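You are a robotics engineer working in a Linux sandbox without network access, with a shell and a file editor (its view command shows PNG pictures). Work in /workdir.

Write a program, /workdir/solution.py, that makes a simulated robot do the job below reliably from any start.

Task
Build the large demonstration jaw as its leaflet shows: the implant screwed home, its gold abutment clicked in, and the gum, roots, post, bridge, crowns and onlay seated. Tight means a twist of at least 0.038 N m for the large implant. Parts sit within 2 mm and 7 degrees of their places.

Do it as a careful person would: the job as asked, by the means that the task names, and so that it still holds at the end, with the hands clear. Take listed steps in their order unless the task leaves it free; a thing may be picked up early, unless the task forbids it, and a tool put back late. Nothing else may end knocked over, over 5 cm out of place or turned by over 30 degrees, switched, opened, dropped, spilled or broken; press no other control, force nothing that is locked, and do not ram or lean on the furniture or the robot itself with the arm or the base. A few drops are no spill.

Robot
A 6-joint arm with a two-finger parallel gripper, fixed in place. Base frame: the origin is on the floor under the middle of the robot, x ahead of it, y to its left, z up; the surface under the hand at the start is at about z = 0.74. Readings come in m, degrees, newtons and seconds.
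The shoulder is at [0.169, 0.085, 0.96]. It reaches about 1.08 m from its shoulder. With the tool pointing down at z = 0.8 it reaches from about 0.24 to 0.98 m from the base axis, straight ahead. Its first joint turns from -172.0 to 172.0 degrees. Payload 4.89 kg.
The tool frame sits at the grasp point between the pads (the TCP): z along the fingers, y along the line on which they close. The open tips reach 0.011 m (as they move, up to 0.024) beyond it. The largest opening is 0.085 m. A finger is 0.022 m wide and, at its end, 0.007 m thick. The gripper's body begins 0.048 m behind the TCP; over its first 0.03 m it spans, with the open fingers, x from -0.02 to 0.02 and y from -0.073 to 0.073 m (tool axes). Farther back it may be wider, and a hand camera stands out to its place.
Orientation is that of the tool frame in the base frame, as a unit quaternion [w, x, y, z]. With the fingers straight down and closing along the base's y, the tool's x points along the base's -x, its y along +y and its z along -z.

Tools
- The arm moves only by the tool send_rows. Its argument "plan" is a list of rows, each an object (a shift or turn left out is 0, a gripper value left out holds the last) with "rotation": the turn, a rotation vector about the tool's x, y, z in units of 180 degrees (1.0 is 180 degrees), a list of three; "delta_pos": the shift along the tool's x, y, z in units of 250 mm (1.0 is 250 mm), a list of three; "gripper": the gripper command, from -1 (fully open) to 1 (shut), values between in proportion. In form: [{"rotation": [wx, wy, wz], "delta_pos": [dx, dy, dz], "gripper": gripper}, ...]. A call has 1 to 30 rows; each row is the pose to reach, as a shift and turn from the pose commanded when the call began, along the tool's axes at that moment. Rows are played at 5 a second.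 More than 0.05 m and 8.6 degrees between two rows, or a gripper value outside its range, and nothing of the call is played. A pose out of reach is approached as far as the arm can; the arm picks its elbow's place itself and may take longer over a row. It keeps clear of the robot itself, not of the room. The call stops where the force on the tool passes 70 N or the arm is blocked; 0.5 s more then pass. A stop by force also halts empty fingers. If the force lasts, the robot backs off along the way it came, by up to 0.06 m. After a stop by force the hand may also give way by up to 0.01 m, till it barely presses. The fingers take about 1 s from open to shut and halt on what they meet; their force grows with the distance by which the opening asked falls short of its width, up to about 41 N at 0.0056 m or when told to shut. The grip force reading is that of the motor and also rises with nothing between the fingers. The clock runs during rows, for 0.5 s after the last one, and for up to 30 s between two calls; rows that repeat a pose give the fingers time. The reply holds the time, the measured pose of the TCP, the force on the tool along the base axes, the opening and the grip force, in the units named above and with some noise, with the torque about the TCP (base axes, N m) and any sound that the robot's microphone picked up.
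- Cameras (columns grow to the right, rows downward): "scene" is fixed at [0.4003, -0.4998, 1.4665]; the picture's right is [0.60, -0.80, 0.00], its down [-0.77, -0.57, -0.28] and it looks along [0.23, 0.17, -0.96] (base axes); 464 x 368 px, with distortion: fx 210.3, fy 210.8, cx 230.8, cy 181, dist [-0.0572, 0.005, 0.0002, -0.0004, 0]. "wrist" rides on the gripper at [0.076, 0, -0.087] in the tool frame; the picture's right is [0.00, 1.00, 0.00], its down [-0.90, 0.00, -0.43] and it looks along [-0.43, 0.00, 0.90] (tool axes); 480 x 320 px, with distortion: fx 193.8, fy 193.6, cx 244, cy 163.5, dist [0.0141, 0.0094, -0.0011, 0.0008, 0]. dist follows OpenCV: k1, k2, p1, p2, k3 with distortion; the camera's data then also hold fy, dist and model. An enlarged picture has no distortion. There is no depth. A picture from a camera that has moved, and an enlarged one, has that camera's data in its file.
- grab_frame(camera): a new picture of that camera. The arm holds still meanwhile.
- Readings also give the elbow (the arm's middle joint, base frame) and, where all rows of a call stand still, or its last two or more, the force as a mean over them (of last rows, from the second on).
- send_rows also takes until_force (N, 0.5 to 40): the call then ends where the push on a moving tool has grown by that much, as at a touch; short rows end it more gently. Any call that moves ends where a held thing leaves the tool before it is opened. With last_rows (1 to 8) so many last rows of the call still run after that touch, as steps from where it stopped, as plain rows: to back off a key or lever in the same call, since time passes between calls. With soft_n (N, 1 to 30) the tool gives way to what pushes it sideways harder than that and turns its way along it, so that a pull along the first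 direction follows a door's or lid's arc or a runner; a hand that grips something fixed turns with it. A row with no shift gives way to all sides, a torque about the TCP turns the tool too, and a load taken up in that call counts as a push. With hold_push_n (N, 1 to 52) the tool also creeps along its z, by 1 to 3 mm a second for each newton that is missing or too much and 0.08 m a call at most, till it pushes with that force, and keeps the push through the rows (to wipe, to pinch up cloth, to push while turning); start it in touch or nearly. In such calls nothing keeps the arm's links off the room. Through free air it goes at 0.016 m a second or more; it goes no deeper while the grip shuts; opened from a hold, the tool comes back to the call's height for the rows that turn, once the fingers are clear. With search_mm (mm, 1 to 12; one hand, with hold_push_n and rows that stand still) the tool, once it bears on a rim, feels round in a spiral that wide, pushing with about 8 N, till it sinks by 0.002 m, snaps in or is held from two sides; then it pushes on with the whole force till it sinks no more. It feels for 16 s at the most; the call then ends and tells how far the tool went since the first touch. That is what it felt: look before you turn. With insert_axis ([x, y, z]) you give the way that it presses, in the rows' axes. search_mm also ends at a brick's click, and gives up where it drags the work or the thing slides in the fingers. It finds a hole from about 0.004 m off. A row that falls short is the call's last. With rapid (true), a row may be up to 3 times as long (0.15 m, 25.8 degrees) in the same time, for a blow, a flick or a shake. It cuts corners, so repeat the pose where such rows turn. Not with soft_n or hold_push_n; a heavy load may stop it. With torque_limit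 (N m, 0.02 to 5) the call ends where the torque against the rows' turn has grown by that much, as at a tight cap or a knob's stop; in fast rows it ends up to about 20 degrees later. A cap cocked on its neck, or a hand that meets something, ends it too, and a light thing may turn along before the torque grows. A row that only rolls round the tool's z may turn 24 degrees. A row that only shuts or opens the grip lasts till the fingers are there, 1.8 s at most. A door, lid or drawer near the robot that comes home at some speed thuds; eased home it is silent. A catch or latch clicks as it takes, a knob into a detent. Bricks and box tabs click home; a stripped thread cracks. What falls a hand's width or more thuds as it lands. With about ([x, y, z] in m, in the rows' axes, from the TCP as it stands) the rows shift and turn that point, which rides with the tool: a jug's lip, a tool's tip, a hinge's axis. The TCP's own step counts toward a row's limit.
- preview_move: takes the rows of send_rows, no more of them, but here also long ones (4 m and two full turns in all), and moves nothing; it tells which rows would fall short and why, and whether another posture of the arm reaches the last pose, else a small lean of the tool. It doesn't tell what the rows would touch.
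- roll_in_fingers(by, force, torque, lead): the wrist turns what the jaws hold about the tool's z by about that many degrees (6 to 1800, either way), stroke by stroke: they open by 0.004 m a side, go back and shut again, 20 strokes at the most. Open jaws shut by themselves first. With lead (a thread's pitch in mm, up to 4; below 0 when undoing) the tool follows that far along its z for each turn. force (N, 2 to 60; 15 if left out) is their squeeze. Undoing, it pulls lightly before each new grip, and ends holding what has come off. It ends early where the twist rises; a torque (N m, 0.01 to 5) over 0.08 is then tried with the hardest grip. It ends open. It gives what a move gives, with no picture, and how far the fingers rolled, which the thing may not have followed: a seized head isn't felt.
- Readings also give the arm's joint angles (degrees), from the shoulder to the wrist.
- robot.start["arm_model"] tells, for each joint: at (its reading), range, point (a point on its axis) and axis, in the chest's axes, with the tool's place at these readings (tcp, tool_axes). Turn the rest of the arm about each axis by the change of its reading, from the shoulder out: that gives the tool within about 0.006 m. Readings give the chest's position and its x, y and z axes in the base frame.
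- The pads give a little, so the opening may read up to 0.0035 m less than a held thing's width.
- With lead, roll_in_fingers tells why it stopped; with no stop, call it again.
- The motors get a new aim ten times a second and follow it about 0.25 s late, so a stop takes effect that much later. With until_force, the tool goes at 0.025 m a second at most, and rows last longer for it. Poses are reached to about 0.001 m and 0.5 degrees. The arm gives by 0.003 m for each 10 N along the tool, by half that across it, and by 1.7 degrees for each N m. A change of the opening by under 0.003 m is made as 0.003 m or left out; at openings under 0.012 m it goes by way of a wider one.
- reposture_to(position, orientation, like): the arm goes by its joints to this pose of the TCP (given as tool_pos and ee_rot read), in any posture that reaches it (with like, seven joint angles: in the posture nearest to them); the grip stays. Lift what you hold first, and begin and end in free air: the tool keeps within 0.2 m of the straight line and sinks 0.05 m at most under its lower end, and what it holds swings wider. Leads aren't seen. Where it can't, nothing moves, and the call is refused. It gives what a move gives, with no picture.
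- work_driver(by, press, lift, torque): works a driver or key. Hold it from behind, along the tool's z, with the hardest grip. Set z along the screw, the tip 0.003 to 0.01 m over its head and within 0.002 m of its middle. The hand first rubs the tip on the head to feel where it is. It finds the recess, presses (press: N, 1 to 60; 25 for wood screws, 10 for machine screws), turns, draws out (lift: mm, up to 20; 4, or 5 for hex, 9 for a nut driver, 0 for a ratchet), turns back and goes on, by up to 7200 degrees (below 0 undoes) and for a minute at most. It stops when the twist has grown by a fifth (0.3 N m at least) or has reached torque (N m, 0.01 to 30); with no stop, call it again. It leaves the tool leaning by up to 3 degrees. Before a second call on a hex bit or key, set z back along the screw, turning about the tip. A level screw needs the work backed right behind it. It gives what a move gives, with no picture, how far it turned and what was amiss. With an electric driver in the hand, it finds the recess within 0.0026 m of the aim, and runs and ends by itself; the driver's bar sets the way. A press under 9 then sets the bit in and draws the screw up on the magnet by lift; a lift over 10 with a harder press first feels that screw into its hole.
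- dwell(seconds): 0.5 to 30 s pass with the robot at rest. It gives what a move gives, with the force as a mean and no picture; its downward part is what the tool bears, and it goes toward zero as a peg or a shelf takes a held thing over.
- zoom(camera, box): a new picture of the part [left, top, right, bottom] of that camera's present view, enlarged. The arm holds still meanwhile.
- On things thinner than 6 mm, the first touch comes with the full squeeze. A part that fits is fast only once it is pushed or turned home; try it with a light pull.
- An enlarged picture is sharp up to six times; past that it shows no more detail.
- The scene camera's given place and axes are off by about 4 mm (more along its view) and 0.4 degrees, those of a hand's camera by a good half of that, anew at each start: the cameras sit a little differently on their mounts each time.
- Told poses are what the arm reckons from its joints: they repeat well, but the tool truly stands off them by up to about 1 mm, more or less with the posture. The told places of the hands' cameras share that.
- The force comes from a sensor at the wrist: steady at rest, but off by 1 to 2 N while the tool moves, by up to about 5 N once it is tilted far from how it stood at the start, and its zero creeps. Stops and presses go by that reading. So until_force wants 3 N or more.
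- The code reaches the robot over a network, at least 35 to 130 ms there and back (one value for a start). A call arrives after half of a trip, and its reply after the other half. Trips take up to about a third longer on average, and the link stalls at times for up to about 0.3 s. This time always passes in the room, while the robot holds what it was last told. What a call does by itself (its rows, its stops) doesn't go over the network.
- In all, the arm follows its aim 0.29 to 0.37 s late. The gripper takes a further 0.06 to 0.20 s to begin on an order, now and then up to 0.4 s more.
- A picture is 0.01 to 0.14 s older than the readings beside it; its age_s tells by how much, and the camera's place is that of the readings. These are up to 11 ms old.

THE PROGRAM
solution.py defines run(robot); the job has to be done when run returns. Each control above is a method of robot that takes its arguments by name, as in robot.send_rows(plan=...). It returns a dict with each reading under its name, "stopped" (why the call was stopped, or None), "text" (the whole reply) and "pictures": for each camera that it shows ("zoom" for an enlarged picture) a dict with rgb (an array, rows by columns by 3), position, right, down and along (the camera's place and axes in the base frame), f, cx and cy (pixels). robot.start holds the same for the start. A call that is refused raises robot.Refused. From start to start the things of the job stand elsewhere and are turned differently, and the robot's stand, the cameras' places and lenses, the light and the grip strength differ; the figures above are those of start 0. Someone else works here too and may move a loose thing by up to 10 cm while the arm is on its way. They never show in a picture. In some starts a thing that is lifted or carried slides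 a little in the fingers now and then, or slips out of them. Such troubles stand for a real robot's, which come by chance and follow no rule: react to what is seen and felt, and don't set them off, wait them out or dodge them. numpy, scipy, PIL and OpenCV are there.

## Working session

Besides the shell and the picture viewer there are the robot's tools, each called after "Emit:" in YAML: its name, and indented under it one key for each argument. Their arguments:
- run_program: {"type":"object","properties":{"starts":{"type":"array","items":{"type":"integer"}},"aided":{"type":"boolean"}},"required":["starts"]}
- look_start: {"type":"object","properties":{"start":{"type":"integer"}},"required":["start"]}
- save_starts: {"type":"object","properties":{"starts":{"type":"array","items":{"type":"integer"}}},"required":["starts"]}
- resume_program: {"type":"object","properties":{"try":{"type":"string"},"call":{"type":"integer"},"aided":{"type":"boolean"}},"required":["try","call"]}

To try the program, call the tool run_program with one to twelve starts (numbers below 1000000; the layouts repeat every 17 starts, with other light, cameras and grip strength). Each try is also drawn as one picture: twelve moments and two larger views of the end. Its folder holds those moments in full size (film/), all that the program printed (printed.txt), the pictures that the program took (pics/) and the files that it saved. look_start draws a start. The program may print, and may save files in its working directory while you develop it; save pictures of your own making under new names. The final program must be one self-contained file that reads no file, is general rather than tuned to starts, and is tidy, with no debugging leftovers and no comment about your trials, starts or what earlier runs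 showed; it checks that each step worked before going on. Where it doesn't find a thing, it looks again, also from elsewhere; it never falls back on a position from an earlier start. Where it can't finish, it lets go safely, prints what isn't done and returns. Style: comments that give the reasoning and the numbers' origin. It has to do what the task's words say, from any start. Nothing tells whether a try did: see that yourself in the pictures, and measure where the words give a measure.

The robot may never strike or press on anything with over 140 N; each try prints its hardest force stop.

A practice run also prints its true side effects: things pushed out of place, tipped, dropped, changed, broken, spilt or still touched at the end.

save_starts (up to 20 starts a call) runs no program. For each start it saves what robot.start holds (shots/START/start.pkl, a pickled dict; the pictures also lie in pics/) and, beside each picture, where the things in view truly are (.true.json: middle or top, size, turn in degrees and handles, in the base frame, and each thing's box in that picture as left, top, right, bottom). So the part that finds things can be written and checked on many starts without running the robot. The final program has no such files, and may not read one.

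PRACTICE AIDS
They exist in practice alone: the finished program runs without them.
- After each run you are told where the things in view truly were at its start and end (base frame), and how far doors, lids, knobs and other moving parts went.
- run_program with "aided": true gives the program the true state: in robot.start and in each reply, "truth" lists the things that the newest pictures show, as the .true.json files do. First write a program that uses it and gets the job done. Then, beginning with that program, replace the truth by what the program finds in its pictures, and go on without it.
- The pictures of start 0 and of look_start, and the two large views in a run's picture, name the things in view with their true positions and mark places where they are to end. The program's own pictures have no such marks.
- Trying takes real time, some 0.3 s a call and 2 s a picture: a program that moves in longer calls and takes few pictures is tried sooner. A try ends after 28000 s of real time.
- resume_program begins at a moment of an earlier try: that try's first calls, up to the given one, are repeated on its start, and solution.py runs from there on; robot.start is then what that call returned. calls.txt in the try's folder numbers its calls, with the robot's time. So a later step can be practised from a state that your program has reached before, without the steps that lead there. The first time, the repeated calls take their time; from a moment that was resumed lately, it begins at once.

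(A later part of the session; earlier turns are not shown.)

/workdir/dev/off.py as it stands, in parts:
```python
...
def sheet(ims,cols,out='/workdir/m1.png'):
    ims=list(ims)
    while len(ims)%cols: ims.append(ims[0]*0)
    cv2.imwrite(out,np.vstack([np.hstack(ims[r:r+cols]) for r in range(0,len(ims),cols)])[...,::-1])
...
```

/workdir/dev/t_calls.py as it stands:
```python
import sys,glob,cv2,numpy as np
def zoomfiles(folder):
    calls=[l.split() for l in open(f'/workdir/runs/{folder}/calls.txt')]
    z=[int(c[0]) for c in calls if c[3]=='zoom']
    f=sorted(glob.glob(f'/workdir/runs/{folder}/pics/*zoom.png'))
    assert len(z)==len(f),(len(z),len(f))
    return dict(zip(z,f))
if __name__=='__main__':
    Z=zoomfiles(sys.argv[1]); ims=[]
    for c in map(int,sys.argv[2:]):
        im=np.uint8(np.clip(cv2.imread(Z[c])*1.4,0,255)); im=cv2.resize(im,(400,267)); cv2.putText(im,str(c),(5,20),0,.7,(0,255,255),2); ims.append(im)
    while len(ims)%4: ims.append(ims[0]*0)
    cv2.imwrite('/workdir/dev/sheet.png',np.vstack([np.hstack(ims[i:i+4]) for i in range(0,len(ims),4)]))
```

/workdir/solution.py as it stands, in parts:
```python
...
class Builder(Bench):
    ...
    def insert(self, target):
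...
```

Emit:
run_program:
  starts: [135,136,137,138,139,140,141,142,143,144]
  aided: false

```text
start 135: the program ran to its end; ended at 1066 s after 574 calls; force stops 0; side effects: none; picture: runs/058_start135/film.png
truly, at the start (base frame, m): demonstration jaw block middle [0.685, -0.475, 0.769], turned -90.0 degrees; gum strip middle [0.798, -0.466, 0.745], turned -82.0 degrees; hollow canine root middle [0.624, -0.616, 0.763], turned 124.0 degrees; premolar root middle [0.507, -0.654, 0.769], turned 55.0 degrees; molar root middle [0.678, -0.285, 0.769], turned 4.0 degrees; drilled molar middle [0.711, -0.635, 0.769], turned -120.0 degrees; core post middle [0.57, -0.358, 0.776], turned -90.0 degrees; molar onlay middle [0.57, -0.639, 0.779], turned -90.0 degrees; large bridge middle [0.761, -0.294, 0.753], turned 84.0 degrees; large pointed crown middle [0.779, -0.615, 0.756], turned 47.0 degrees; large implant crown middle [0.506, -0.603, 0.753], turned 68.0 degrees; implant abutment middle [0.57, -0.546, 0.779], turned -90.0 degrees
truly, at the end (base frame, m): demonstration jaw block middle [0.685, -0.475, 0.769], turned -90.0 degrees; gum strip middle [0.685, -0.475, 0.797], turned -90.0 degrees; hollow canine root middle [0.685, -0.405, 0.784], turned -88.0 degrees; molar onlay middle [0.685, -0.543, 0.823], turned -92.0 degrees; large bridge middle [0.685, -0.484, 0.82], turned -90.0 degrees; large pointed crown middle [0.685, -0.405, 0.822], turned -91.0 degrees; large implant crown middle [0.685, -0.429, 0.821], turned -90.0 degrees; root rack middle [0.57, -0.475, 0.758], turned -90.0 degrees; address label middle [0.772, -0.145, 0.815], turned -90.0 degrees; label feeder middle [0.806, -0.145, 0.777], turned -90.0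 degrees; blue mailer right inner wall middle [0.63, -0.087, 0.742], turned to -0.0 degrees (shut 90.0, open 0.0); blue mailer right wall top middle [0.63, -0.055, 0.742], turned to -0.0 degrees (shut 90.0, open 0.0); demonstration jaw leaflet middle [1.017, -0.459, 0.873], turned -102.0 degrees; blue mailer right outer wall middle [0.63, -0.023, 0.742], turned to 0.0 degrees (shut 90.0, open 0.0); blue mailer right back ear middle [0.717, -0.016, 0.742], turned to -0.0 degrees (shut 90.0, open 0.0)
truly, parts that move: blue mailer right front ear turns from 90 (shut) to 0 (open) degrees: -0 at the start, -0 to -0 on the way, -0 at the end; blue mailer right outer wall turns from 90 (shut) to 0 (open) degrees: -0 at the start, -0 to -0 on the way, 0 at the end; blue mailer right wall top turns from 90 (shut) to 0 (open) degrees: 0 at the start, 0 to 0 on the way, -0 at the end; blue mailer right inner wall turns from 90 (shut) to 0 (open) degrees: 0 at the start, 0 to 0 on the way, -0 at the end; blue mailer right back ear turns from 90 (shut) to 0 (open) degrees: 0 at the start, 0 to 0 on the way, -0 at the end; blue mailer right lid wing turns from 90 (shut) to 0 (open) degrees: 0 at the start, 0 to 0 on the way, 0 at the end; blue mailer front wall turns from 90 (shut) to 0 (open) degrees: 0 at the start, 0 to 0 on the way, 0 at the end; blue mailer back wall turns from 90 (shut) to 0 (open) degrees: -0 at the start, -0 to -0 on the way, -0 at the end
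gum: the gum is not where it was thought to be
The jaw is built.

start 136: the program ran to its end; ended at 1408 s after 770 calls; force stops 0; side effects: none; picture: runs/058_start136/film.png
truly, at the start (base frame, m): demonstration jaw block middle [0.522, -0.601, 0.769], turned -91.0 degrees; gum strip middle [0.614, -0.592, 0.745], turned -87.0 degrees; hollow canine root middle [0.581, -0.458, 0.763], turned -16.0 degrees; premolar root middle [0.69, -0.775, 0.769], turned 6.0 degrees; molar root middle [0.728, -0.554, 0.769], turned 118.0 degrees; drilled molar middle [0.506, -0.79, 0.769], turned -71.0 degrees; core post middle [0.421, -0.457, 0.776], turned -91.0 degrees; molar onlay middle [0.417, -0.739, 0.779], turned -91.0 degrees; large bridge middle [0.591, -0.385, 0.753], turned 136.0 degrees; large pointed crown middle [0.344, -0.424, 0.756], turned 177.0 degrees; large implant crown middle [0.561, -0.764, 0.753], turned 100.0 degrees; large implant middle [0.348, -0.487, 0.747], turned -14.0 degrees; implant abutment middle [0.418, -0.645, 0.779], turned -91.0 degrees; root rack middle [0.419, -0.575, 0.758], turned -91.0 degrees; blue mailer right front ear middle [0.393, -0.116, 0.741], turned to -0.0 degrees (shut 90.0, open 0.0); blue mailer right inner wall middle [0.48, -0.187, 0.741], turned to 0.0 degrees (shut 90.0, open 0.0)
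truly, at the end (base frame, m): demonstration jaw block middle [0.522, -0.6, 0.769], turned -92.0 degrees; gum strip middle [0.522, -0.6, 0.797], turned -92.0 degrees; hollow canine root middle [0.524, -0.531, 0.784], turned -92.0 degrees; drilled molar middle [0.52, -0.668, 0.79], turned -92.0 degrees; molar onlay middle [0.52, -0.668, 0.823], turned -92.0 degrees; large bridge middle [0.522, -0.61, 0.82], turned -92.0 degrees; large pointed crown middle [0.524, -0.53, 0.822], turned -92.0 degrees; large implant crown middle [0.524, -0.554, 0.821], turned -91.0 degrees; large implant middle [0.523, -0.554, 0.786], turned 92.0 degrees; root rack middle [0.419, -0.575, 0.758], turned -91.0 degrees; address label middle [0.622, -0.245, 0.815], turned -90.0 degrees; label feeder middle [0.656, -0.245, 0.777], turned -90.0 degrees; blue mailer right inner wall middle [0.48, -0.187, 0.741], turned to 0.0 degrees (shut 90.0, open 0.0); demonstration jaw leaflet middle [0.865, -0.522, 0.873], turned -89.0 degrees; blue mailer right wall top middle [0.48, -0.155, 0.741], turned to 0.0 degrees (shut 90.0, open 0.0); blue mailer right outer wall middle [0.48, -0.123, 0.741], turned to -0.0 degrees (shut 90.0, open 0.0)
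truly, parts that move: blue mailer right front ear turns from 90 (shut) to 0 (open) degrees: -0 at the start, -0 to -0 on the way, -0 at the end; blue mailer right inner wall turns from 90 (shut) to 0 (open) degrees: 0 at the start, 0 to 0 on the way, 0 at the end; blue mailer right wall top turns from 90 (shut) to 0 (open) degrees: 0 at the start, 0 to 0 on the way, 0 at the end; blue mailer right back ear turns from 90 (shut) to 0 (open) degrees: 0 at the start, 0 to 0 on the way, 0 at the end; blue mailer right lid wing turns from 90 (shut) to 0 (open) degrees: 0 at the start, 0 to 0 on the way, 0 at the end; blue mailer right outer wall turns from 90 (shut) to 0 (open) degrees: -0 at the start, -0 to -0 on the way, -0 at the end
implant crown: the arm was stopped on its way (stopped in row 2: the held thing left the tool; the commanded pose is now the measured one)
implant crown: it has turned too far in the fingers
implant crown: it has turned too far in the fingers
The jaw is built.

start 137: the program ran to its end; ended at 728 s after 440 calls; force stops 0; side effects: none; picture: runs/058_start137/film.png
truly, at the start (base frame, m): demonstration jaw block middle [0.622, -0.375, 0.769], turned -86.0 degrees; gum strip middle [0.728, -0.429, 0.745], turned -91.0 degrees; hollow canine root middle [0.498, -0.189, 0.763], turned 23.0 degrees; premolar root middle [0.457, -0.476, 0.769], turned -151.0 degrees; molar root middle [0.461, -0.275, 0.769], turned 153.0 degrees; drilled molar middle [0.748, -0.189, 0.769], turned 82.0 degrees; core post middle [0.52, -0.308, 0.776], turned -90.0 degrees; molar onlay middle [0.52, -0.589, 0.779], turned -90.0 degrees; large bridge middle [0.578, -0.156, 0.753], turned -67.0 degrees; large pointed crown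 middle [0.457, -0.393, 0.756], turned -59.0 degrees; large implant crown middle [0.635, -0.59, 0.753], turned 47.0 degrees; large implant middle [0.76, -0.275, 0.747], turned 92.0 degrees; implant abutment middle [0.52, -0.496, 0.779], turned -90.0 degrees
truly, at the end (base frame, m): demonstration jaw block middle [0.622, -0.375, 0.769], turned -86.0 degrees; gum strip middle [0.622, -0.375, 0.797], turned -86.0 degrees; hollow canine root middle [0.616, -0.306, 0.784], turned -86.0 degrees; molar root middle [0.625, -0.411, 0.79], turned -86.0 degrees; drilled molar middle [0.627, -0.443, 0.79], turned -86.0 degrees; molar onlay middle [0.627, -0.443, 0.823], turned -88.0 degrees; large bridge middle [0.623, -0.385, 0.82], turned -85.0 degrees; large pointed crown middle [0.617, -0.305, 0.822], turned -87.0 degrees; large implant crown middle [0.619, -0.329, 0.821], turned -86.0 degrees; root rack middle [0.52, -0.425, 0.758], turned -90.0 degrees; address label middle [0.722, -0.095, 0.815], turned -90.0 degrees; label feeder middle [0.756, -0.095, 0.777], turned -90.0 degrees; blue mailer right inner wall middle [0.58, -0.037, 0.741], turned to 0.0 degrees (shut 90.0, open 0.0); blue mailer right wall top middle [0.58, -0.005, 0.741], turned to 0.0 degrees (shut 90.0, open 0.0); blue mailer right outer wall middle [0.58, 0.027, 0.741], turned to -0.0 degrees (shut 90.0, open 0.0); blue mailer right front ear middle [0.493, 0.034, 0.741], turned to -0.0 degrees (shut 90.0, open 0.0)
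truly, parts that move: blue mailer right front ear turns from 90 (shut) to 0 (open) degrees: -0 at the start, -0 to -0 on the way, -0 at the end; blue mailer front wall turns from 90 (shut) to 0 (open) degrees: 0 at the start, 0 to 0 on the way, 0 at the end; blue mailer right outer wall turns from 90 (shut) to 0 (open) degrees: -0 at the start, -0 to -0 on the way, -0 at the end; blue mailer right inner wall turns from 90 (shut) to 0 (open) degrees: 0 at the start, 0 to 0 on the way, 0 at the end; blue mailer right wall top turns from 90 (shut) to 0 (open) degrees: 0 at the start, 0 to 0 on the way, 0 at the end; blue mailer right back ear turns from 90 (shut) to 0 (open) degrees: 0 at the start, 0 to 0 on the way, 0 at the end; blue mailer right lid wing turns from 90 (shut) to 0 (open) degrees: 0 at the start, 0 to 0 on the way, 0 at the end; blue mailer lid turns from 90 (shut) to 0 (open) degrees: -0 at the start, -0 to -0 on the way, -0 at the end
The jaw is built.

start 138: the program ran to its end; ended at 1343 s after 744 calls; force stops 0; side effects: none; picture: runs/058_start138/film.png
truly, at the start (base frame, m): demonstration jaw block middle [0.33, 0.675, 0.769], turned -49.0 degrees; gum strip middle [0.401, 0.764, 0.745], turned -42.0 degrees; hollow canine root middle [0.217, 0.771, 0.763], turned -131.0 degrees; premolar root middle [0.554, 0.69, 0.769], turned 92.0 degrees; molar root middle [0.254, 0.902, 0.769], turned -119.0 degrees; drilled molar middle [0.331, 0.896, 0.769], turned -163.0 degrees; core post middle [0.161, 0.716, 0.776], turned -45.0 degrees; molar onlay middle [0.36, 0.517, 0.779], turned -45.0 degrees; large bridge middle [0.089, 0.857, 0.753], turned 115.0 degrees; large pointed crown middle [0.206, 0.585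, 0.756], turned -41.0 degrees; large implant crown middle [0.499, 0.781, 0.753], turned -17.0 degrees; large implant middle [0.438, 0.746, 0.753], turned 152.0 degrees; implant abutment middle [0.294, 0.583, 0.779], turned -45.0 degrees; root rack middle [0.244, 0.633, 0.758], turned -45.0 degrees
truly, at the end (base frame, m): demonstration jaw block middle [0.33, 0.675, 0.769], turned -49.0 degrees; gum strip middle [0.33, 0.675, 0.797], turned -49.0 degrees; drilled molar middle [0.374, 0.624, 0.79], turned -49.0 degrees; molar onlay middle [0.375, 0.624, 0.823], turned -49.0 degrees; large bridge middle [0.335, 0.668, 0.82], turned -48.0 degrees; large pointed crown middle [0.283, 0.727, 0.822], turned -45.0 degrees; large implant crown middle [0.299, 0.71, 0.821], turned -49.0 degrees; large implant middle [0.299, 0.71, 0.786], turned 60.0 degrees; root rack middle [0.244, 0.634, 0.758], turned -45.0 degrees; address label middle [0.153, 1.009, 0.815], turned -45.0 degrees; demonstration jaw leaflet middle [0.494, 0.99, 0.873], turned -47.0 degrees; label feeder middle [0.177, 1.033, 0.777], turned -45.0 degrees; blue mailer right inner wall middle [0.012, 0.95, 0.741], turned to 0.0 degrees (shut 90.0, open 0.0)
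truly, parts that move: blue mailer right inner wall turns from 90 (shut) to 0 (open) degrees: 0 at the start, 0 to 0 on the way, 0 at the end; blue mailer right front ear turns from 90 (shut) to 0 (open) degrees: -0 at the start, -0 to -0 on the way, -0 at the end; blue mailer right wall top turns from 90 (shut) to 0 (open) degrees: 0 at the start, 0 to 0 on the way, 0 at the end; blue mailer right back ear turns from 90 (shut) to 0 (open) degrees: 0 at the start, 0 to 0 on the way, 0 at the end
canine root: the arm was stopped on its way (stopped in row 3: the held thing left the tool; the commanded pose is now the measured one)
abutment: the arm was stopped on its way (it fell short)
implant crown: the arm was stopped on its way (stopped in row 17: the held thing left the tool; the commanded pose is now the measured one)
The jaw is built.

start 139: the program ran to its end; ended at 1305 s after 655 calls; force stops 0; side effects: none; picture: runs/058_start139/film.png
truly, at the start (base frame, m): demonstration jaw block middle [0.494, -0.52, 0.769], turned -94.0 degrees; gum strip middle [0.585, -0.525, 0.745], turned -90.0 degrees; hollow canine root middle [0.303, -0.54, 0.763], turned 174.0 degrees; premolar root middle [0.468, -0.702, 0.769], turned 140.0 degrees; molar root middle [0.304, -0.491, 0.769], turned 176.0 degrees; drilled molar middle [0.48, -0.275, 0.769], turned 10.0 degrees; core post middle [0.379, -0.404, 0.776], turned -91.0 degrees; molar onlay middle [0.371, -0.685, 0.779], turned -91.0 degrees; large bridge middle [0.544, -0.341, 0.753], turned 175.0 degrees; large pointed crown middle [0.545, -0.697, 0.756], turned 67.0 degrees; large implant crown middle [0.651, -0.625, 0.753], turned 101.0 degrees; large implant middle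 [0.299, -0.675, 0.747], turned 67.0 degrees; implant abutment middle [0.374, -0.591, 0.779], turned -91.0 degrees; root rack middle [0.376, -0.521, 0.758], turned -91.0 degrees
truly, at the end (base frame, m): demonstration jaw block middle [0.494, -0.519, 0.769], turned -94.0 degrees; gum strip middle [0.672, -0.479, 0.745], turned -91.0 degrees; hollow canine root middle [0.303, -0.54, 0.763], turned 174.0 degrees; premolar root middle [0.468, -0.702, 0.769], turned 140.0 degrees; molar root middle [0.304, -0.491, 0.769], turned 176.0 degrees; core post middle [0.379, -0.404, 0.776], turned -91.0 degrees; molar onlay middle [0.371, -0.685, 0.779], turned -91.0 degrees; large pointed crown middle [0.545, -0.697, 0.756], turned 67.0 degrees; large implant crown middle [0.59, -0.539, 0.753], turned -94.0 degrees; large implant middle [0.497, -0.473, 0.786], turned 90.0 degrees; implant abutment middle [0.374, -0.592, 0.779], turned -91.0 degrees; root rack middle [0.376, -0.521, 0.758], turned -91.0 degrees; demonstration jaw leaflet middle [0.819, -0.468, 0.873], turned -92.0 degrees; label feeder middle [0.606, -0.195, 0.777], turned -90.0 degrees; blue mailer right inner wall middle [0.43, -0.137, 0.741], turned to 0.0 degrees (shut 90.0, open 0.0)
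truly, parts that move: blue mailer right outer wall turns from 90 (shut) to 0 (open) degrees: -0 at the start, -0 to -0 on the way, -0 at the end; blue mailer right wall top turns from 90 (shut) to 0 (open) degrees: 0 at the start, 0 to 0 on the way, 0 at the end; blue mailer right front ear turns from 90 (shut) to 0 (open) degrees: -0 at the start, -0 to -0 on the way, -0 at the end; blue mailer right inner wall turns from 90 (shut) to 0 (open) degrees: 0 at the start, 0 to 0 on the way, 0 at the end; blue mailer right back ear turns from 90 (shut) to 0 (open) degrees: 0 at the start, 0 to 0 on the way, 0 at the end; blue mailer front wall turns from 90 (shut) to 0 (open) degrees: 0 at the start, 0 to 0 on the way, 0 at the end; blue mailer right lid wing turns from 90 (shut) to 0 (open) degrees: 0 at the start, 0 to 0 on the way, 0 at the end; blue mailer tuck flap turns from 90 (shut) to 0 (open) degrees: -0 at the start, -0 to -0 on the way, -0 at the end
gum: the fingers did not close on the gum
Stopped: the gum could not be seated. Not done: gum, canine root, premolar root, molar root, drilled molar, post, abutment, bridge, pointed crown, implant crown, onlay

start 140: the program ran to its end; ended at 845 s after 481 calls; force stops 0; side effects: none; picture: runs/058_start140/film.png
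truly, at the start (base frame, m): demonstration jaw block middle [0.597, -0.449, 0.769], turned -92.0 degrees; gum strip middle [0.685, -0.475, 0.745], turned -90.0 degrees; hollow canine root middle [0.416, -0.665, 0.763], turned 166.0 degrees; premolar root middle [0.516, -0.501, 0.769], turned -154.0 degrees; molar root middle [0.478, -0.249, 0.769], turned -123.0 degrees; drilled molar middle [0.705, -0.293, 0.769], turned 179.0 degrees; core post middle [0.47, -0.358, 0.776], turned -90.0 degrees; molar onlay middle [0.47, -0.639, 0.779], turned -90.0 degrees; large bridge middle [0.58, -0.273, 0.753], turned 177.0 degrees; large pointed crown middle [0.748, -0.498, 0.756], turned 60.0 degrees; large implant crown middle [0.403, -0.564, 0.753], turned -81.0 degrees; large implant middle [0.551, -0.201, 0.747], turned 115.0 degrees; implant abutment middle [0.47, -0.546, 0.779], turned -90.0 degrees
truly, at the end (base frame, m): demonstration jaw block middle [0.597, -0.449, 0.769], turned -92.0 degrees; gum strip middle [0.597, -0.448, 0.797], turned -92.0 degrees; hollow canine root middle [0.599, -0.379, 0.784], turned -90.0 degrees; molar onlay middle [0.595, -0.517, 0.823], turned -92.0 degrees; large bridge middle [0.597, -0.458, 0.82], turned -91.0 degrees; large pointed crown middle [0.599, -0.378, 0.822], turned -91.0 degrees; large implant crown middle [0.599, -0.402, 0.821], turned -92.0 degrees; large implant middle [0.599, -0.403, 0.786], turned 92.0 degrees; root rack middle [0.47, -0.475, 0.758], turned -90.0 degrees; label feeder middle [0.706, -0.145, 0.777], turned -90.0 degrees; blue mailer right inner wall middle [0.53, -0.087, 0.741], turned to 0.0 degrees (shut 90.0, open 0.0); blue mailer right wall top middle [0.53, -0.055, 0.741], turned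 to 0.0 degrees (shut 90.0, open 0.0); demonstration jaw leaflet middle [0.907, -0.421, 0.873], turned -95.0 degrees; blue mailer right outer wall middle [0.53, -0.023, 0.741], turned to -0.0 degrees (shut 90.0, open 0.0); blue mailer right back ear middle [0.617, -0.016, 0.741], turned to 0.0 degrees (shut 90.0, open 0.0); blue mailer right front ear middle [0.443, -0.016, 0.741], turned to -0.0 degrees (shut 90.0, open 0.0)
truly, parts that move: blue mailer right front ear turns from 90 (shut) to 0 (open) degrees: -0 at the start, -0 to -0 on the way, -0 at the end; blue mailer right outer wall turns from 90 (shut) to 0 (open) degrees: -0 at the start, -0 to -0 on the way, -0 at the end; blue mailer right wall top turns from 90 (shut) to 0 (open) degrees: 0 at the start, 0 to 0 on the way, 0 at the end; blue mailer right inner wall turns from 90 (shut) to 0 (open) degrees: 0 at the start, 0 to 0 on the way, 0 at the end; blue mailer right back ear turns from 90 (shut) to 0 (open) degrees: 0 at the start, 0 to 0 on the way, 0 at the end
The jaw is built.

start 141: the program ran to its end; ended at 896 s after 511 calls; force stops 0; side effects: none; picture: runs/058_start141/film.png
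truly, at the start (base frame, m): demonstration jaw block middle [0.588, -0.41, 0.769], turned -95.0 degrees; gum strip middle [0.685, -0.425, 0.745], turned -90.0 degrees; hollow canine root middle [0.514, -0.438, 0.763], turned -88.0 degrees; premolar root middle [0.406, -0.212, 0.769], turned 175.0 degrees; molar root middle [0.454, -0.157, 0.769], turned 90.0 degrees; drilled molar middle [0.734, -0.506, 0.769], turned 126.0 degrees; core post middle [0.47, -0.308, 0.776], turned -90.0 degrees; molar onlay middle [0.47, -0.589, 0.779], turned -90.0 degrees; large bridge middle [0.694, -0.227, 0.753], turned -140.0 degrees; large pointed crown middle [0.624, -0.62, 0.756], turned -160.0 degrees; large implant crown middle [0.41, -0.581, 0.753], turned 171.0 degrees; large implant middle [0.385, -0.302, 0.747], turned -179.0 degrees; implant abutment middle [0.47, -0.496, 0.779], turned -90.0 degrees; address label middle [0.672, -0.095, 0.815], turned -90.0 degrees; label feeder middle [0.706, -0.095, 0.777], turned -90.0 degrees; blue mailer right inner wall middle [0.53, -0.037, 0.741], turned to 0.0 degrees (shut 90.0, open 0.0)
truly, at the end (base frame, m): demonstration jaw block middle [0.588, -0.411, 0.769], turned -95.0 degrees; gum strip middle [0.588, -0.411, 0.797], turned -95.0 degrees; hollow canine root middle [0.594, -0.341, 0.784], turned 85.0 degrees; molar onlay middle [0.582, -0.479, 0.823], turned -97.0 degrees; large bridge middle [0.587, -0.421, 0.82], turned -94.0 degrees; large pointed crown middle [0.594, -0.341, 0.822], turned -94.0 degrees; large implant crown middle [0.592, -0.365, 0.821], turned -96.0 degrees; root rack middle [0.47, -0.425, 0.758], turned -90.0 degrees; label feeder middle [0.706, -0.095, 0.777], turned -90.0 degrees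; blue mailer right inner wall middle [0.53, -0.037, 0.741], turned to 0.0 degrees (shut 90.0, open 0.0); blue mailer right wall top middle [0.53, -0.005, 0.741], turned to 0.0 degrees (shut 90.0, open 0.0); demonstration jaw leaflet middle [0.927, -0.348, 0.873], turned -101.0 degrees; blue mailer right outer wall middle [0.53, 0.027, 0.741], turned to -0.0 degrees (shut 90.0, open 0.0); blue mailer right front ear middle [0.443, 0.034, 0.741], turned to -0.0 degrees (shut 90.0, open 0.0)
truly, parts that move: blue mailer right inner wall turns from 90 (shut) to 0 (open) degrees: 0 at the start, 0 to 0 on the way, 0 at the end; blue mailer right outer wall turns from 90 (shut) to 0 (open) degrees: -0 at the start, -0 to -0 on the way, -0 at the end; blue mailer right front ear turns from 90 (shut) to 0 (open) degrees: -0 at the start, -0 to -0 on the way, -0 at the end; blue mailer right wall top turns from 90 (shut) to 0 (open) degrees: 0 at the start, 0 to 0 on the way, 0 at the end; blue mailer right back ear turns from 90 (shut) to 0 (open) degrees: 0 at the start, 0 to 0 on the way, 0 at the end; blue mailer front wall turns from 90 (shut) to 0 (open) degrees: 0 at the start, 0 to 0 on the way, 0 at the end; blue mailer right lid wing turns from 90 (shut) to 0 (open) degrees: 0 at the start, 0 to 0 on the way, 0 at the end; blue mailer tuck flap turns from 90 (shut) to 0 (open) degrees: -0 at the start, -0 to -0 on the way, -0 at the end
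implant: it slipped out of the fingers
The jaw is built.

start 142: the program ran to its end; ended at 979 s after 570 calls; force stops 0; side effects: none; picture: runs/058_start142/film.png
truly, at the start (base frame, m): demonstration jaw block middle [0.63, -0.479, 0.769], turned -96.0 degrees; gum strip middle [0.735, -0.475, 0.745], turned -90.0 degrees; hollow canine root middle [0.574, -0.296, 0.763], turned 84.0 degrees; premolar root middle [0.752, -0.586, 0.769], turned -3.0 degrees; molar root middle [0.74, -0.337, 0.769], turned 19.0 degrees; drilled molar middle [0.635, -0.232, 0.769], turned 155.0 degrees; molar onlay middle [0.512, -0.632, 0.779], turned -90.0 degrees; large bridge middle [0.499, -0.18, 0.753], turned -89.0 degrees; large pointed crown middle [0.831, -0.502, 0.756], turned -120.0 degrees; large implant crown middle [0.796, -0.611, 0.753], turned 90.0 degrees; large implant middle [0.428, -0.339, 0.746], turned -148.0 degrees; implant abutment middle [0.511, -0.538, 0.779], turned -90.0 degrees; blue mailer middle [0.58, 0.09, 0.741], turned -90.0 degrees; blue mailer front wall middle [0.492, 0.09, 0.741], turned to 0.0 degrees (shut 90.0, open 0.0); blue mailer right outer wall middle [0.58, -0.023, 0.741], turned to -0.0 degrees (shut 90.0, open 0.0); blue mailer right front ear middle [0.493, -0.016, 0.741], turned to -0.0 degrees (shut 90.0, open 0.0)
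truly, at the end (base frame, m): demonstration jaw block middle [0.629, -0.479, 0.769], turned -96.0 degrees; gum strip middle [0.629, -0.479, 0.797], turned -96.0 degrees; drilled molar middle [0.622, -0.546, 0.79], turned -96.0 degrees; molar onlay middle [0.622, -0.547, 0.823], turned -97.0 degrees; large bridge middle [0.628, -0.488, 0.82], turned -96.0 degrees; large pointed crown middle [0.637, -0.408, 0.822], turned -97.0 degrees; large implant crown middle [0.635, -0.433, 0.821], turned -96.0 degrees; large implant middle [0.634, -0.433, 0.786], turned 101.0 degrees; root rack middle [0.511, -0.467, 0.758], turned -90.0 degrees; address label middle [0.722, -0.145, 0.815], turned -90.0 degrees; label feeder middle [0.756, -0.145, 0.777], turned -90.0 degrees; blue mailer right inner wall middle [0.58, -0.087, 0.741], turned to 0.0 degrees (shut 90.0, open 0.0); blue mailer right wall top middle [0.58, -0.055, 0.741], turned to 0.0 degrees (shut 90.0, open 0.0); demonstration jaw leaflet middle [0.975, -0.468, 0.873], turned -94.0 degrees; blue mailer right outer wall middle [0.58, -0.023, 0.741], turned to -0.0 degrees (shut 90.0, open 0.0)
truly, parts that move: blue mailer front wall turns from 90 (shut) to 0 (open) degrees: 0 at the start, 0 to 0 on the way, 0 at the end; blue mailer right outer wall turns from 90 (shut) to 0 (open) degrees: -0 at the start, -0 to -0 on the way, -0 at the end; blue mailer right front ear turns from 90 (shut) to 0 (open) degrees: -0 at the start, -0 to -0 on the way, -0 at the end; blue mailer right wall top turns from 90 (shut) to 0 (open) degrees: 0 at the start, 0 to 0 on the way, 0 at the end; blue mailer right inner wall turns from 90 (shut) to 0 (open) degrees: 0 at the start, 0 to 0 on the way, 0 at the end; blue mailer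 right lid wing turns from 90 (shut) to 0 (open) degrees: 0 at the start, 0 to 0 on the way, 0 at the end; blue mailer right back ear turns from 90 (shut) to 0 (open) degrees: 0 at the start, 0 to 0 on the way, 0 at the end
The jaw is built.

start 143: the program ran to its end; ended at 1350 s after 730 calls; force stops 0; side effects: none; picture: runs/058_start143/film.png
truly, at the start (base frame, m): demonstration jaw block middle [0.576, -0.44, 0.769], turned -88.0 degrees; gum strip middle [0.691, -0.418, 0.745], turned -89.0 degrees; hollow canine root middle [0.771, -0.42, 0.763], turned 167.0 degrees; premolar root middle [0.417, -0.486, 0.769], turned 53.0 degrees; molar root middle [0.415, -0.204, 0.769], turned -129.0 degrees; drilled molar middle [0.492, -0.186, 0.769], turned -152.0 degrees; core post middle [0.487, -0.363, 0.776], turned -91.0 degrees; molar onlay middle [0.481, -0.644, 0.779], turned -91.0 degrees; large bridge middle [0.587, -0.226, 0.753], turned 132.0 degrees; large pointed crown middle [0.757, -0.596, 0.756], turned 67.0 degrees; large implant crown middle [0.415, -0.667, 0.753], turned -161.0 degrees; large implant middle [0.695, -0.555, 0.747], turned 71.0 degrees; implant abutment middle [0.483, -0.551, 0.779], turned -91.0 degrees; blue mailer right inner wall middle [0.53, -0.087, 0.741], turned to 0.0 degrees (shut 90.0, open 0.0); address label middle [0.672, -0.145, 0.815], turned -90.0 degrees; blue mailer right front ear middle [0.443, -0.016, 0.741], turned to -0.0 degrees (shut 90.0, open 0.0)
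truly, at the end (base frame, m): demonstration jaw block middle [0.576, -0.439, 0.769], turned -88.0 degrees; gum strip middle [0.576, -0.439, 0.797], turned -88.0 degrees; drilled molar middle [0.578, -0.508, 0.79], turned -89.0 degrees; molar onlay middle [0.481, -0.644, 0.779], turned -91.0 degrees; large bridge middle [0.576, -0.449, 0.82], turned -88.0 degrees; large pointed crown middle [0.837, -0.665, 0.747], turned -148.0 degrees; large implant crown middle [0.415, -0.667, 0.753], turned -161.0 degrees; demonstration jaw leaflet middle [0.932, -0.471, 0.873], turned -87.0 degrees; root rack middle [0.485, -0.48, 0.758], turned -91.0 degrees
truly, parts that move: blue mailer right inner wall turns from 90 (shut) to 0 (open) degrees: 0 at the start, 0 to 0 on the way, 0 at the end; blue mailer right front ear turns from 90 (shut) to 0 (open) degrees: -0 at the start, -0 to -0 on the way, -0 at the end; blue mailer right outer wall turns from 90 (shut) to 0 (open) degrees: -0 at the start, -0 to -0 on the way, -0 at the end; blue mailer front wall turns from 90 (shut) to 0 (open) degrees: 0 at the start, 0 to 0 on the way, 0 at the end; blue mailer right wall top turns from 90 (shut) to 0 (open) degrees: 0 at the start, 0 to 0 on the way, 0 at the end; blue mailer right back ear turns from 90 (shut) to 0 (open) degrees: 0 at the start, 0 to 0 on the way, 0 at the end; blue mailer right lid wing turns from 90 (shut) to 0 (open) degrees: 0 at the start, 0 to 0 on the way, 0 at the end; blue mailer back wall turns from 90 (shut) to 0 (open) degrees: -0 at the start, -0 to -0 on the way, -0 at the end
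pointed crown: the arm was stopped on its way (stopped in row 5: the held thing left the tool; the commanded pose is now the measured one)
pointed crown: the fingers did not close on the pointed crown
pointed crown: there is no way to take hold of it
pointed crown: there is no way to take hold of it
pointed crown: there is no way to take hold of it
pointed crown: there is no way to take hold of it
pointed crown: there is no way to take hold of it
pointed crown: there is no way to take hold of it
pointed crown: there is no way to take hold of it
Stopped: the pointed crown could not be seated. Not done: pointed crown, implant crown, onlay

start 144: the program ran to its end; ended at 1012 s after 552 calls; force stops 0; side effects: none; picture: runs/058_start144/film.png
truly, at the start (base frame, m): demonstration jaw block middle [0.692, -0.504, 0.769], turned -88.0 degrees; gum strip middle [0.785, -0.475, 0.745], turned -90.0 degrees; hollow canine root middle [0.615, -0.425, 0.763], turned -117.0 degrees; premolar root middle [0.501, -0.359, 0.769], turned 138.0 degrees; molar root middle [0.767, -0.341, 0.769], turned 177.0 degrees; drilled molar middle [0.678, -0.341, 0.769], turned -163.0 degrees; core post middle [0.57, -0.358, 0.776], turned -90.0 degrees; molar onlay middle [0.569, -0.64, 0.779], turned -90.0 degrees; large bridge middle [0.546, -0.192, 0.753], turned -162.0 degrees; large pointed crown middle [0.508, -0.519, 0.756], turned -79.0 degrees; large implant crown middle [0.773, -0.644, 0.753], turned 95.0 degrees; large implant middle [0.849, -0.459, 0.747], turned 136.0 degrees; implant abutment middle [0.57, -0.546, 0.779], turned -90.0 degrees; address label middle [0.772, -0.145, 0.815], turned -90.0 degrees; blue mailer right inner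 wall middle [0.63, -0.087, 0.741], turned to 0.0 degrees (shut 90.0, open 0.0); blue mailer right wall top middle [0.63, -0.055, 0.741], turned to 0.0 degrees (shut 90.0, open 0.0)
truly, at the end (base frame, m): demonstration jaw block middle [0.692, -0.504, 0.769], turned -88.0 degrees; gum strip middle [0.692, -0.504, 0.797], turned -88.0 degrees; hollow canine root middle [0.689, -0.434, 0.784], turned 92.0 degrees; molar onlay middle [0.694, -0.572, 0.823], turned -89.0 degrees; large bridge middle [0.692, -0.514, 0.82], turned -87.0 degrees; large pointed crown middle [0.689, -0.433, 0.822], turned -88.0 degrees; large implant crown middle [0.69, -0.458, 0.821], turned -88.0 degrees; large implant middle [0.69, -0.458, 0.786], turned -72.0 degrees; root rack middle [0.57, -0.475, 0.758], turned -90.0 degrees; address label middle [0.772, -0.145, 0.815], turned -90.0 degrees; label feeder middle [0.806, -0.145, 0.777], turned -90.0 degrees; blue mailer right inner wall middle [0.63, -0.087, 0.741], turned to 0.0 degrees (shut 90.0, open 0.0); demonstration jaw leaflet middle [1.024, -0.401, 0.873], turned -82.0 degrees; blue mailer right wall top middle [0.63, -0.055, 0.741], turned to 0.0 degrees (shut 90.0, open 0.0)
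truly, parts that move: blue mailer right inner wall turns from 90 (shut) to 0 (open) degrees: 0 at the start, 0 to 0 on the way, 0 at the end; blue mailer right wall top turns from 90 (shut) to 0 (open) degrees: 0 at the start, 0 to 0 on the way, 0 at the end; blue mailer right front ear turns from 90 (shut) to 0 (open) degrees: -0 at the start, -0 to -0 on the way, -0 at the end; blue mailer right back ear turns from 90 (shut) to 0 (open) degrees: 0 at the start, 0 to 0 on the way, 0 at the end; blue mailer right lid wing turns from 90 (shut) to 0 (open) degrees: 0 at the start, 0 to 0 on the way, 0 at the end; blue mailer right outer wall turns from 90 (shut) to 0 (open) degrees: -0 at the start, -0 to -0 on the way, -0 at the end
implant: the fingers did not close on the implant
The jaw is built.
```

```bash
cd /workdir; cp solution.py dev/good_058.py.txt; python - <<'E'
import sys,re; sys.path.insert(0,'dev')
from t_calls import *
for f in ('058_start139','058_start143'):
    L=[l.split() for l in open(f'runs/{f}/calls.txt')]
    z=''.join('z' if l[3]=='zoom' else '.' for l in L)
    print(f,[(m.start()+1,m.end()) for m in re.finditer(r'(?:zz\.{1,3}){6,}',z)],len(L))
Z=zoomfiles('058_start139'); cs=[c for c in Z if c>150]
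print(cs[:80])
E
cat dev/t_106.py; cat dev/res0.py
```

```text
058_start139 [(1, 39), (124, 159)] 655
058_start143 [(1, 39), (374, 409), (426, 461), (469, 504), (512, 547), (555, 590), (600, 635), (643, 678), (686, 721)] 730
[151, 152, 154, 155, 157, 158, 160, 162, 164, 166, 168, 170, 172, 180, 187, 189, 191, 193, 195, 197, 200, 207, 213, 215, 217, 219, 221, 223, 226, 233, 239, 241, 243, 245, 247, 249, 252, 259, 265, 267, 269, 271, 273, 275, 278, 285, 291, 293, 295, 297, 299, 301, 304, 311, 317, 319, 321, 323, 325, 327, 330, 337, 343, 345, 347, 349, 351, 353, 356, 363, 369, 371, 373, 375, 377, 379, 382, 389, 395, 397]
exec(open('/workdir/dev/off.py').read())
import json,glob
from t_calls import zoomfiles
folder='045_start106'; Z=zoomfiles(folder)
class R: start=pickle.load(open(f'/workdir/shots/106/start.pkl','rb'))
b=Builder(R)
def pic(c,mount=np.eye(4),o=85):
    f=Z[c]; d=json.load(open(f[:-4]+'.json')); d['rgb']=cv2.imread(f)[...,::-1].copy()
    v=View(d); tool=v.told@inv(b.eye.in_tool)
    return View(d,v.told,mount,[(hand_shape(o),tool)])
first_sweep=[pic(c) for c in sorted(Z) if 3<c<52][:32]
B=frame([.594,-.449,.7405],rot(UP,-90))
print([c for c in sorted(Z) if c<70])
b.block.pose=B
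assert b.locate(b.block,first_sweep[:24],B[:3,3])
W=[pic(c) for c in sorted(Z) if 3<c<56]
W=facing(W[:24],B[:3,3]+UP*.03)+W[24:28]
b.align(W,[np.array([x,y,0])*MM for x,y in product((0,-5,5),repeat=2)]); print(b.block.pose[:3,3],b.eye.mount[:3,3]*1000)
b.align(W,[UP*(.7405-b.block.pose[2,3])]); print(b.block.pose[:3,3],b.eye.mount[:3,3]*1000)
b.white=np.median(tints(place(b.block.pose,RIM),W),0); mount=b.eye.mount
for p in b.parts[:8]: p.pose,p.seated,p.fast=b.seat_of(p),True,True
p=b.parts[8]; p.brought=True
for n,(lo,hi,close) in enumerate([(346,381,(383,385,387)),(397,432,(434,436,438)),(448,483,(485,487,489)),(500,535,(537,539,541))]):
    V=[pic(c,mount) for c in sorted(Z) if lo<=c<=hi]
    b.table=True; b.sweep=lambda blk:V; p.pose=None
    b.survey()
    print([(q.name,q.pose is not None and (q.middle*1000).round()) for q in b.parts[8:]+[b.rack,b.block]])
    C=[pic(c,mount) for c in close]; b.close_views=lambda part:C
    b.inspect(p); print('tilt',tilt_of(p.pose),'yaw',yaw_of(p.pose),p.middle,p.guessed,support(p.shape,p.pose,C))
    t=copy(b.table); t.views=t.masks=None
    pickle.dump((t.__dict__,{q.name:(q.pose,q.seated) for q in b.parts+[b.block,b.rack]},p.name),open(f'/workdir/runs/{folder}/noplan{n}.pkl','wb'))
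    m=None
    if m: print('width',m[0].width,m[0].opening,'line in part',m[0].tool[:3,1],'z',m[0].tool[:3,2],'target tilt',tilt_of(m[1]))
    else: print('none')
pickle.dump(dict(start=pickle.load(open('/workdir/shots/106/start.pkl','rb')),table=t.__dict__,white=b.white,mount=mount,poses={q.name:(q.pose,q.seated) for q in b.parts+[b.block,b.rack]}),open('/workdir/dev/state.pkl','wb'))

# ---- development: begin afresh at a moment of an earlier try ----
def run(robot):
    D.t0=time.time(); D.file=open('replies.txt','w',buffering=1); D.log=[]; D.truth={}; D.calls=D.n=0; D.b=None
    P=Proxy(robot); P.start=pickle.load(open('/workdir/shots/%s/start.pkl'%open('/workdir/dev/res0.txt').read().strip(),'rb'))
    b=Builder(P); b.arm.read(P.dwell(seconds=0.5)); b.arm.aim=b.arm.pose
    try: b.build(); b.retire()
    except Exception: print(traceback.format_exc())
    summary(); pickle.dump(D.log,open('log.pkl','wb')); print(' '*3000)
```

```bash
cd /workdir; python - <<'E'
import sys,re; sys.path.insert(0,'dev')
from t_calls import *
ims=[]
for f,cs in (('058_start139',[166,172,180,187,193,200,213,219,226,245,271,297]),('058_start143',None)):
    Z=zoomfiles(f)
    if cs is None:
        print([c for c in Z if 360<c<375 or 409<c<426 or 461<c<469 or c>721])
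        cs=[c for c in Z if 409<c<426 or 461<c<469]+[c for c in Z if c>721][:1]
        cs=cs[:8]
    for c in cs:
        im=np.uint8(np.clip(cv2.imread(Z[c])*1.4,0,255)); im=cv2.resize(im,(400,267)); cv2.putText(im,f[-3:]+' '+str(c),(5,20),0,.7,(0,255,255),2); ims.append(im)
while len(ims)%4: ims.append(ims[0]*0)
cv2.imwrite('/workdir/dev/sheet.png',np.vstack([np.hstack(ims[i:i+4]) for i in range(0,len(ims),4)]))
E
cat dev/t_rests.py | head -30; cat dev/off.py
```

```text
[362, 365, 374, 410, 412, 414, 418, 462, 464, 466, 722, 725, 728]
exec(open('/workdir/dev/off.py').read())
def chain_(b,p):
    s=''; t0=time.time()
    for i in range(6):
        m=next_move(b,p)
        if not m: s+=' NOPLAN'; break
        g,target,rise,final=m; A,Z=p.pose@g.tool,target@g.tool
        if final: s+=' seat'; break
        rack=b.in_rack(p,target); R=target[:3,:3]
        p.pose=min(b.holes(p),key=lambda h:np.linalg.norm(h-target)) if rack and tilt_of(target)>1 else target if rack else frame(np.r_[place(target,p.shape.middle)[:2],b.table.level])@p.shape.grounded(p.shape.settled(R))
        s+=' [%.0f>%.0f r%.0f t%.0f>%.0f%s]'%(tilt_of(A@frame(R=DOWN))*np.sign(A[2,0]),tilt_of(Z@frame(R=DOWN))*np.sign(Z[2,0]),rise*1000,tilt_of(target),tilt_of(p.pose),' rack'*rack)
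    return s+' %.0fs'%(time.time()-t0)
if __name__=='__main__':
  b,_=load('026_start28',4,28)
  for i in map(int,sys.argv[1:]):
    p=b.parts[i]
    for q in b.parts[:i]: q.pose=b.seat_of(q); q.seated=True
    for rest in p.rests[1:]:
        for h in (10,130):
            p.pose=b.block.pose@frame([-.038,-.165,0],rot(UP,h))@rest; u=rest[2,:3]
            print(p.name,'%.0f@%.0f'%(tilt_of(rest),np.degrees(np.arctan2(u[1],u[0]))),chain_(b,p),flush=True)
import pickle,sys,time
for f in ('head','geom','shapes','see','find','arm','parts','table','bench','plan','job'): exec(open(f'/workdir/dev/{f}.py').read())
np.set_printoptions(precision=2,suppress=True,linewidth=200)
NAMES={'implant':'large implant','gum':'gum strip','canine root':'hollow canine root','post':'core post','abutment':'implant abutment','bridge':'large bridge','pointed crown':'large pointed crown','implant crown':'large implant crown','onlay':'molar onlay','block':'demonstration jaw block','rack':'root rack'}
def survey(k):
    L=pickle.load(open(f'/workdir/data/survey{k}.pkl','rb'))
    if k<17: return [View(p) for p,_ in L['views']],L['truth'],View(L['scene'])
    V=[View(p,told,np.eye(4),[(hand_shape(round(o/MM)),tool)]) for p,told,tool,o in L['views']]
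    global CAL; CAL=V[L['n']:]
    return V[:L['n']],L['truth'],View(L['scene'])
def tpose(t,z=.7405): return frame([t['centre'][0],t['centre'][1],z],rot(UP,t['yaw']))
def sheet(ims,cols,out='/workdir/m1.png'):
    ims=list(ims)
    while len(ims)%cols: ims.append(ims[0]*0)
    cv2.imwrite(out,np.vstack([np.hstack(ims[r:r+cols]) for r in range(0,len(ims),cols)])[...,::-1])
def setup(k):
    V,T,S=survey(k); B=tpose(T[NAMES['block']])
    if k>=17:
        W=facing(V,B[:3,3]+UP*.03)+CAL; B=fit(BLOCK,B,W,(),(10,10,8,.01,.01,10),(6,4,3),count=300); B[2,3]=.7405; B,mount=fit(BLOCK,B,W,(),LEVEL,(6,4)+REACHES,mount=np.eye(4),count=300)
        print('  cal',(B[:2,3]-T[NAMES['block']]['centre'][:2])*1000,mount[:3,3]*1000,'%.2f'%angle_of(mount),['%.2f'%support(BLOCK,B,[v]) for v in W])
        for v in V: v.set_mount(mount)
    bodies=[(BLOCK,B)]+[(s,fit(s,tpose(T[NAMES[n]],B[2,3]),V,spread=LEVEL)) for s,n in ((RACK,'rack'),(GUM,'gum'))]
    return V,T,B,bodies

def overlay(shape,pose,v,others=(),size=110,out=220):
    c=v.project(place(pose,shape.middle))[0]; k=out/size
    im=cv2.warpAffine(np.uint8(np.clip(v.rgb*1.4,0,255)),np.array([[k,0,out/2-k*c[0]],[0,k,out/2-k*c[1]]]),(out,out),flags=cv2.INTER_CUBIC)
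    for u in outline(shape,pose,v,others,70)[1]: cv2.circle(im,tuple((((u-c)*k+out/2)*8).astype(int)),7,(0,255,255),-1,cv2.LINE_AA,3)
    return im

def load(folder,n,k=0):
    class R: start=pickle.load(open(f'/workdir/shots/{k%17}/start.pkl','rb'))
    b=Builder(R); td,poses,name=pickle.load(open(f'/workdir/runs/{folder}/noplan{n}.pkl','rb'))
    b.table=Table.__new__(Table); b.table.__dict__=td
    for p in b.parts+[b.block,b.rack]: p.pose,p.seated=poses[p.name]
    return b,next(p for p in b.parts if p.name==name)
RIM=[[x,y,.052] for x in np.arange(-.08,.08,.002) for y in (-.019,.019)]
@lru_cache(4)
def getlog(folder): return pickle.load(open(f'/workdir/runs/{folder}/log.pkl','rb'))
def white_of(folder):
    n=next(l[0] for l in getlog(folder) if l[2]=='block' and l[1]=='glance' and np.linalg.norm(l[4][:2,3]-l[6][NAMES['block']]['centre'][:2])<.005); _,V,pose,_,_=logged(folder,n); return np.median(tints(place(pose,RIM),V),0)
def logged(folder,n):
    L=getlog(folder)
    _,tag,name,vs,pose,poses,truth=next(l for l in L if l[0]==n); V=[]
    for png,told,vp,f,c,tool,o in vs:
        V.append(View({'rgb':cv2.imdecode(png,1),'f':f,'cx':c[0],'cy':c[1]},told,inv(told)@vp,[(hand_shape(round(o/MM)),tool)]))
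    return name,V,pose,poses,truth
```

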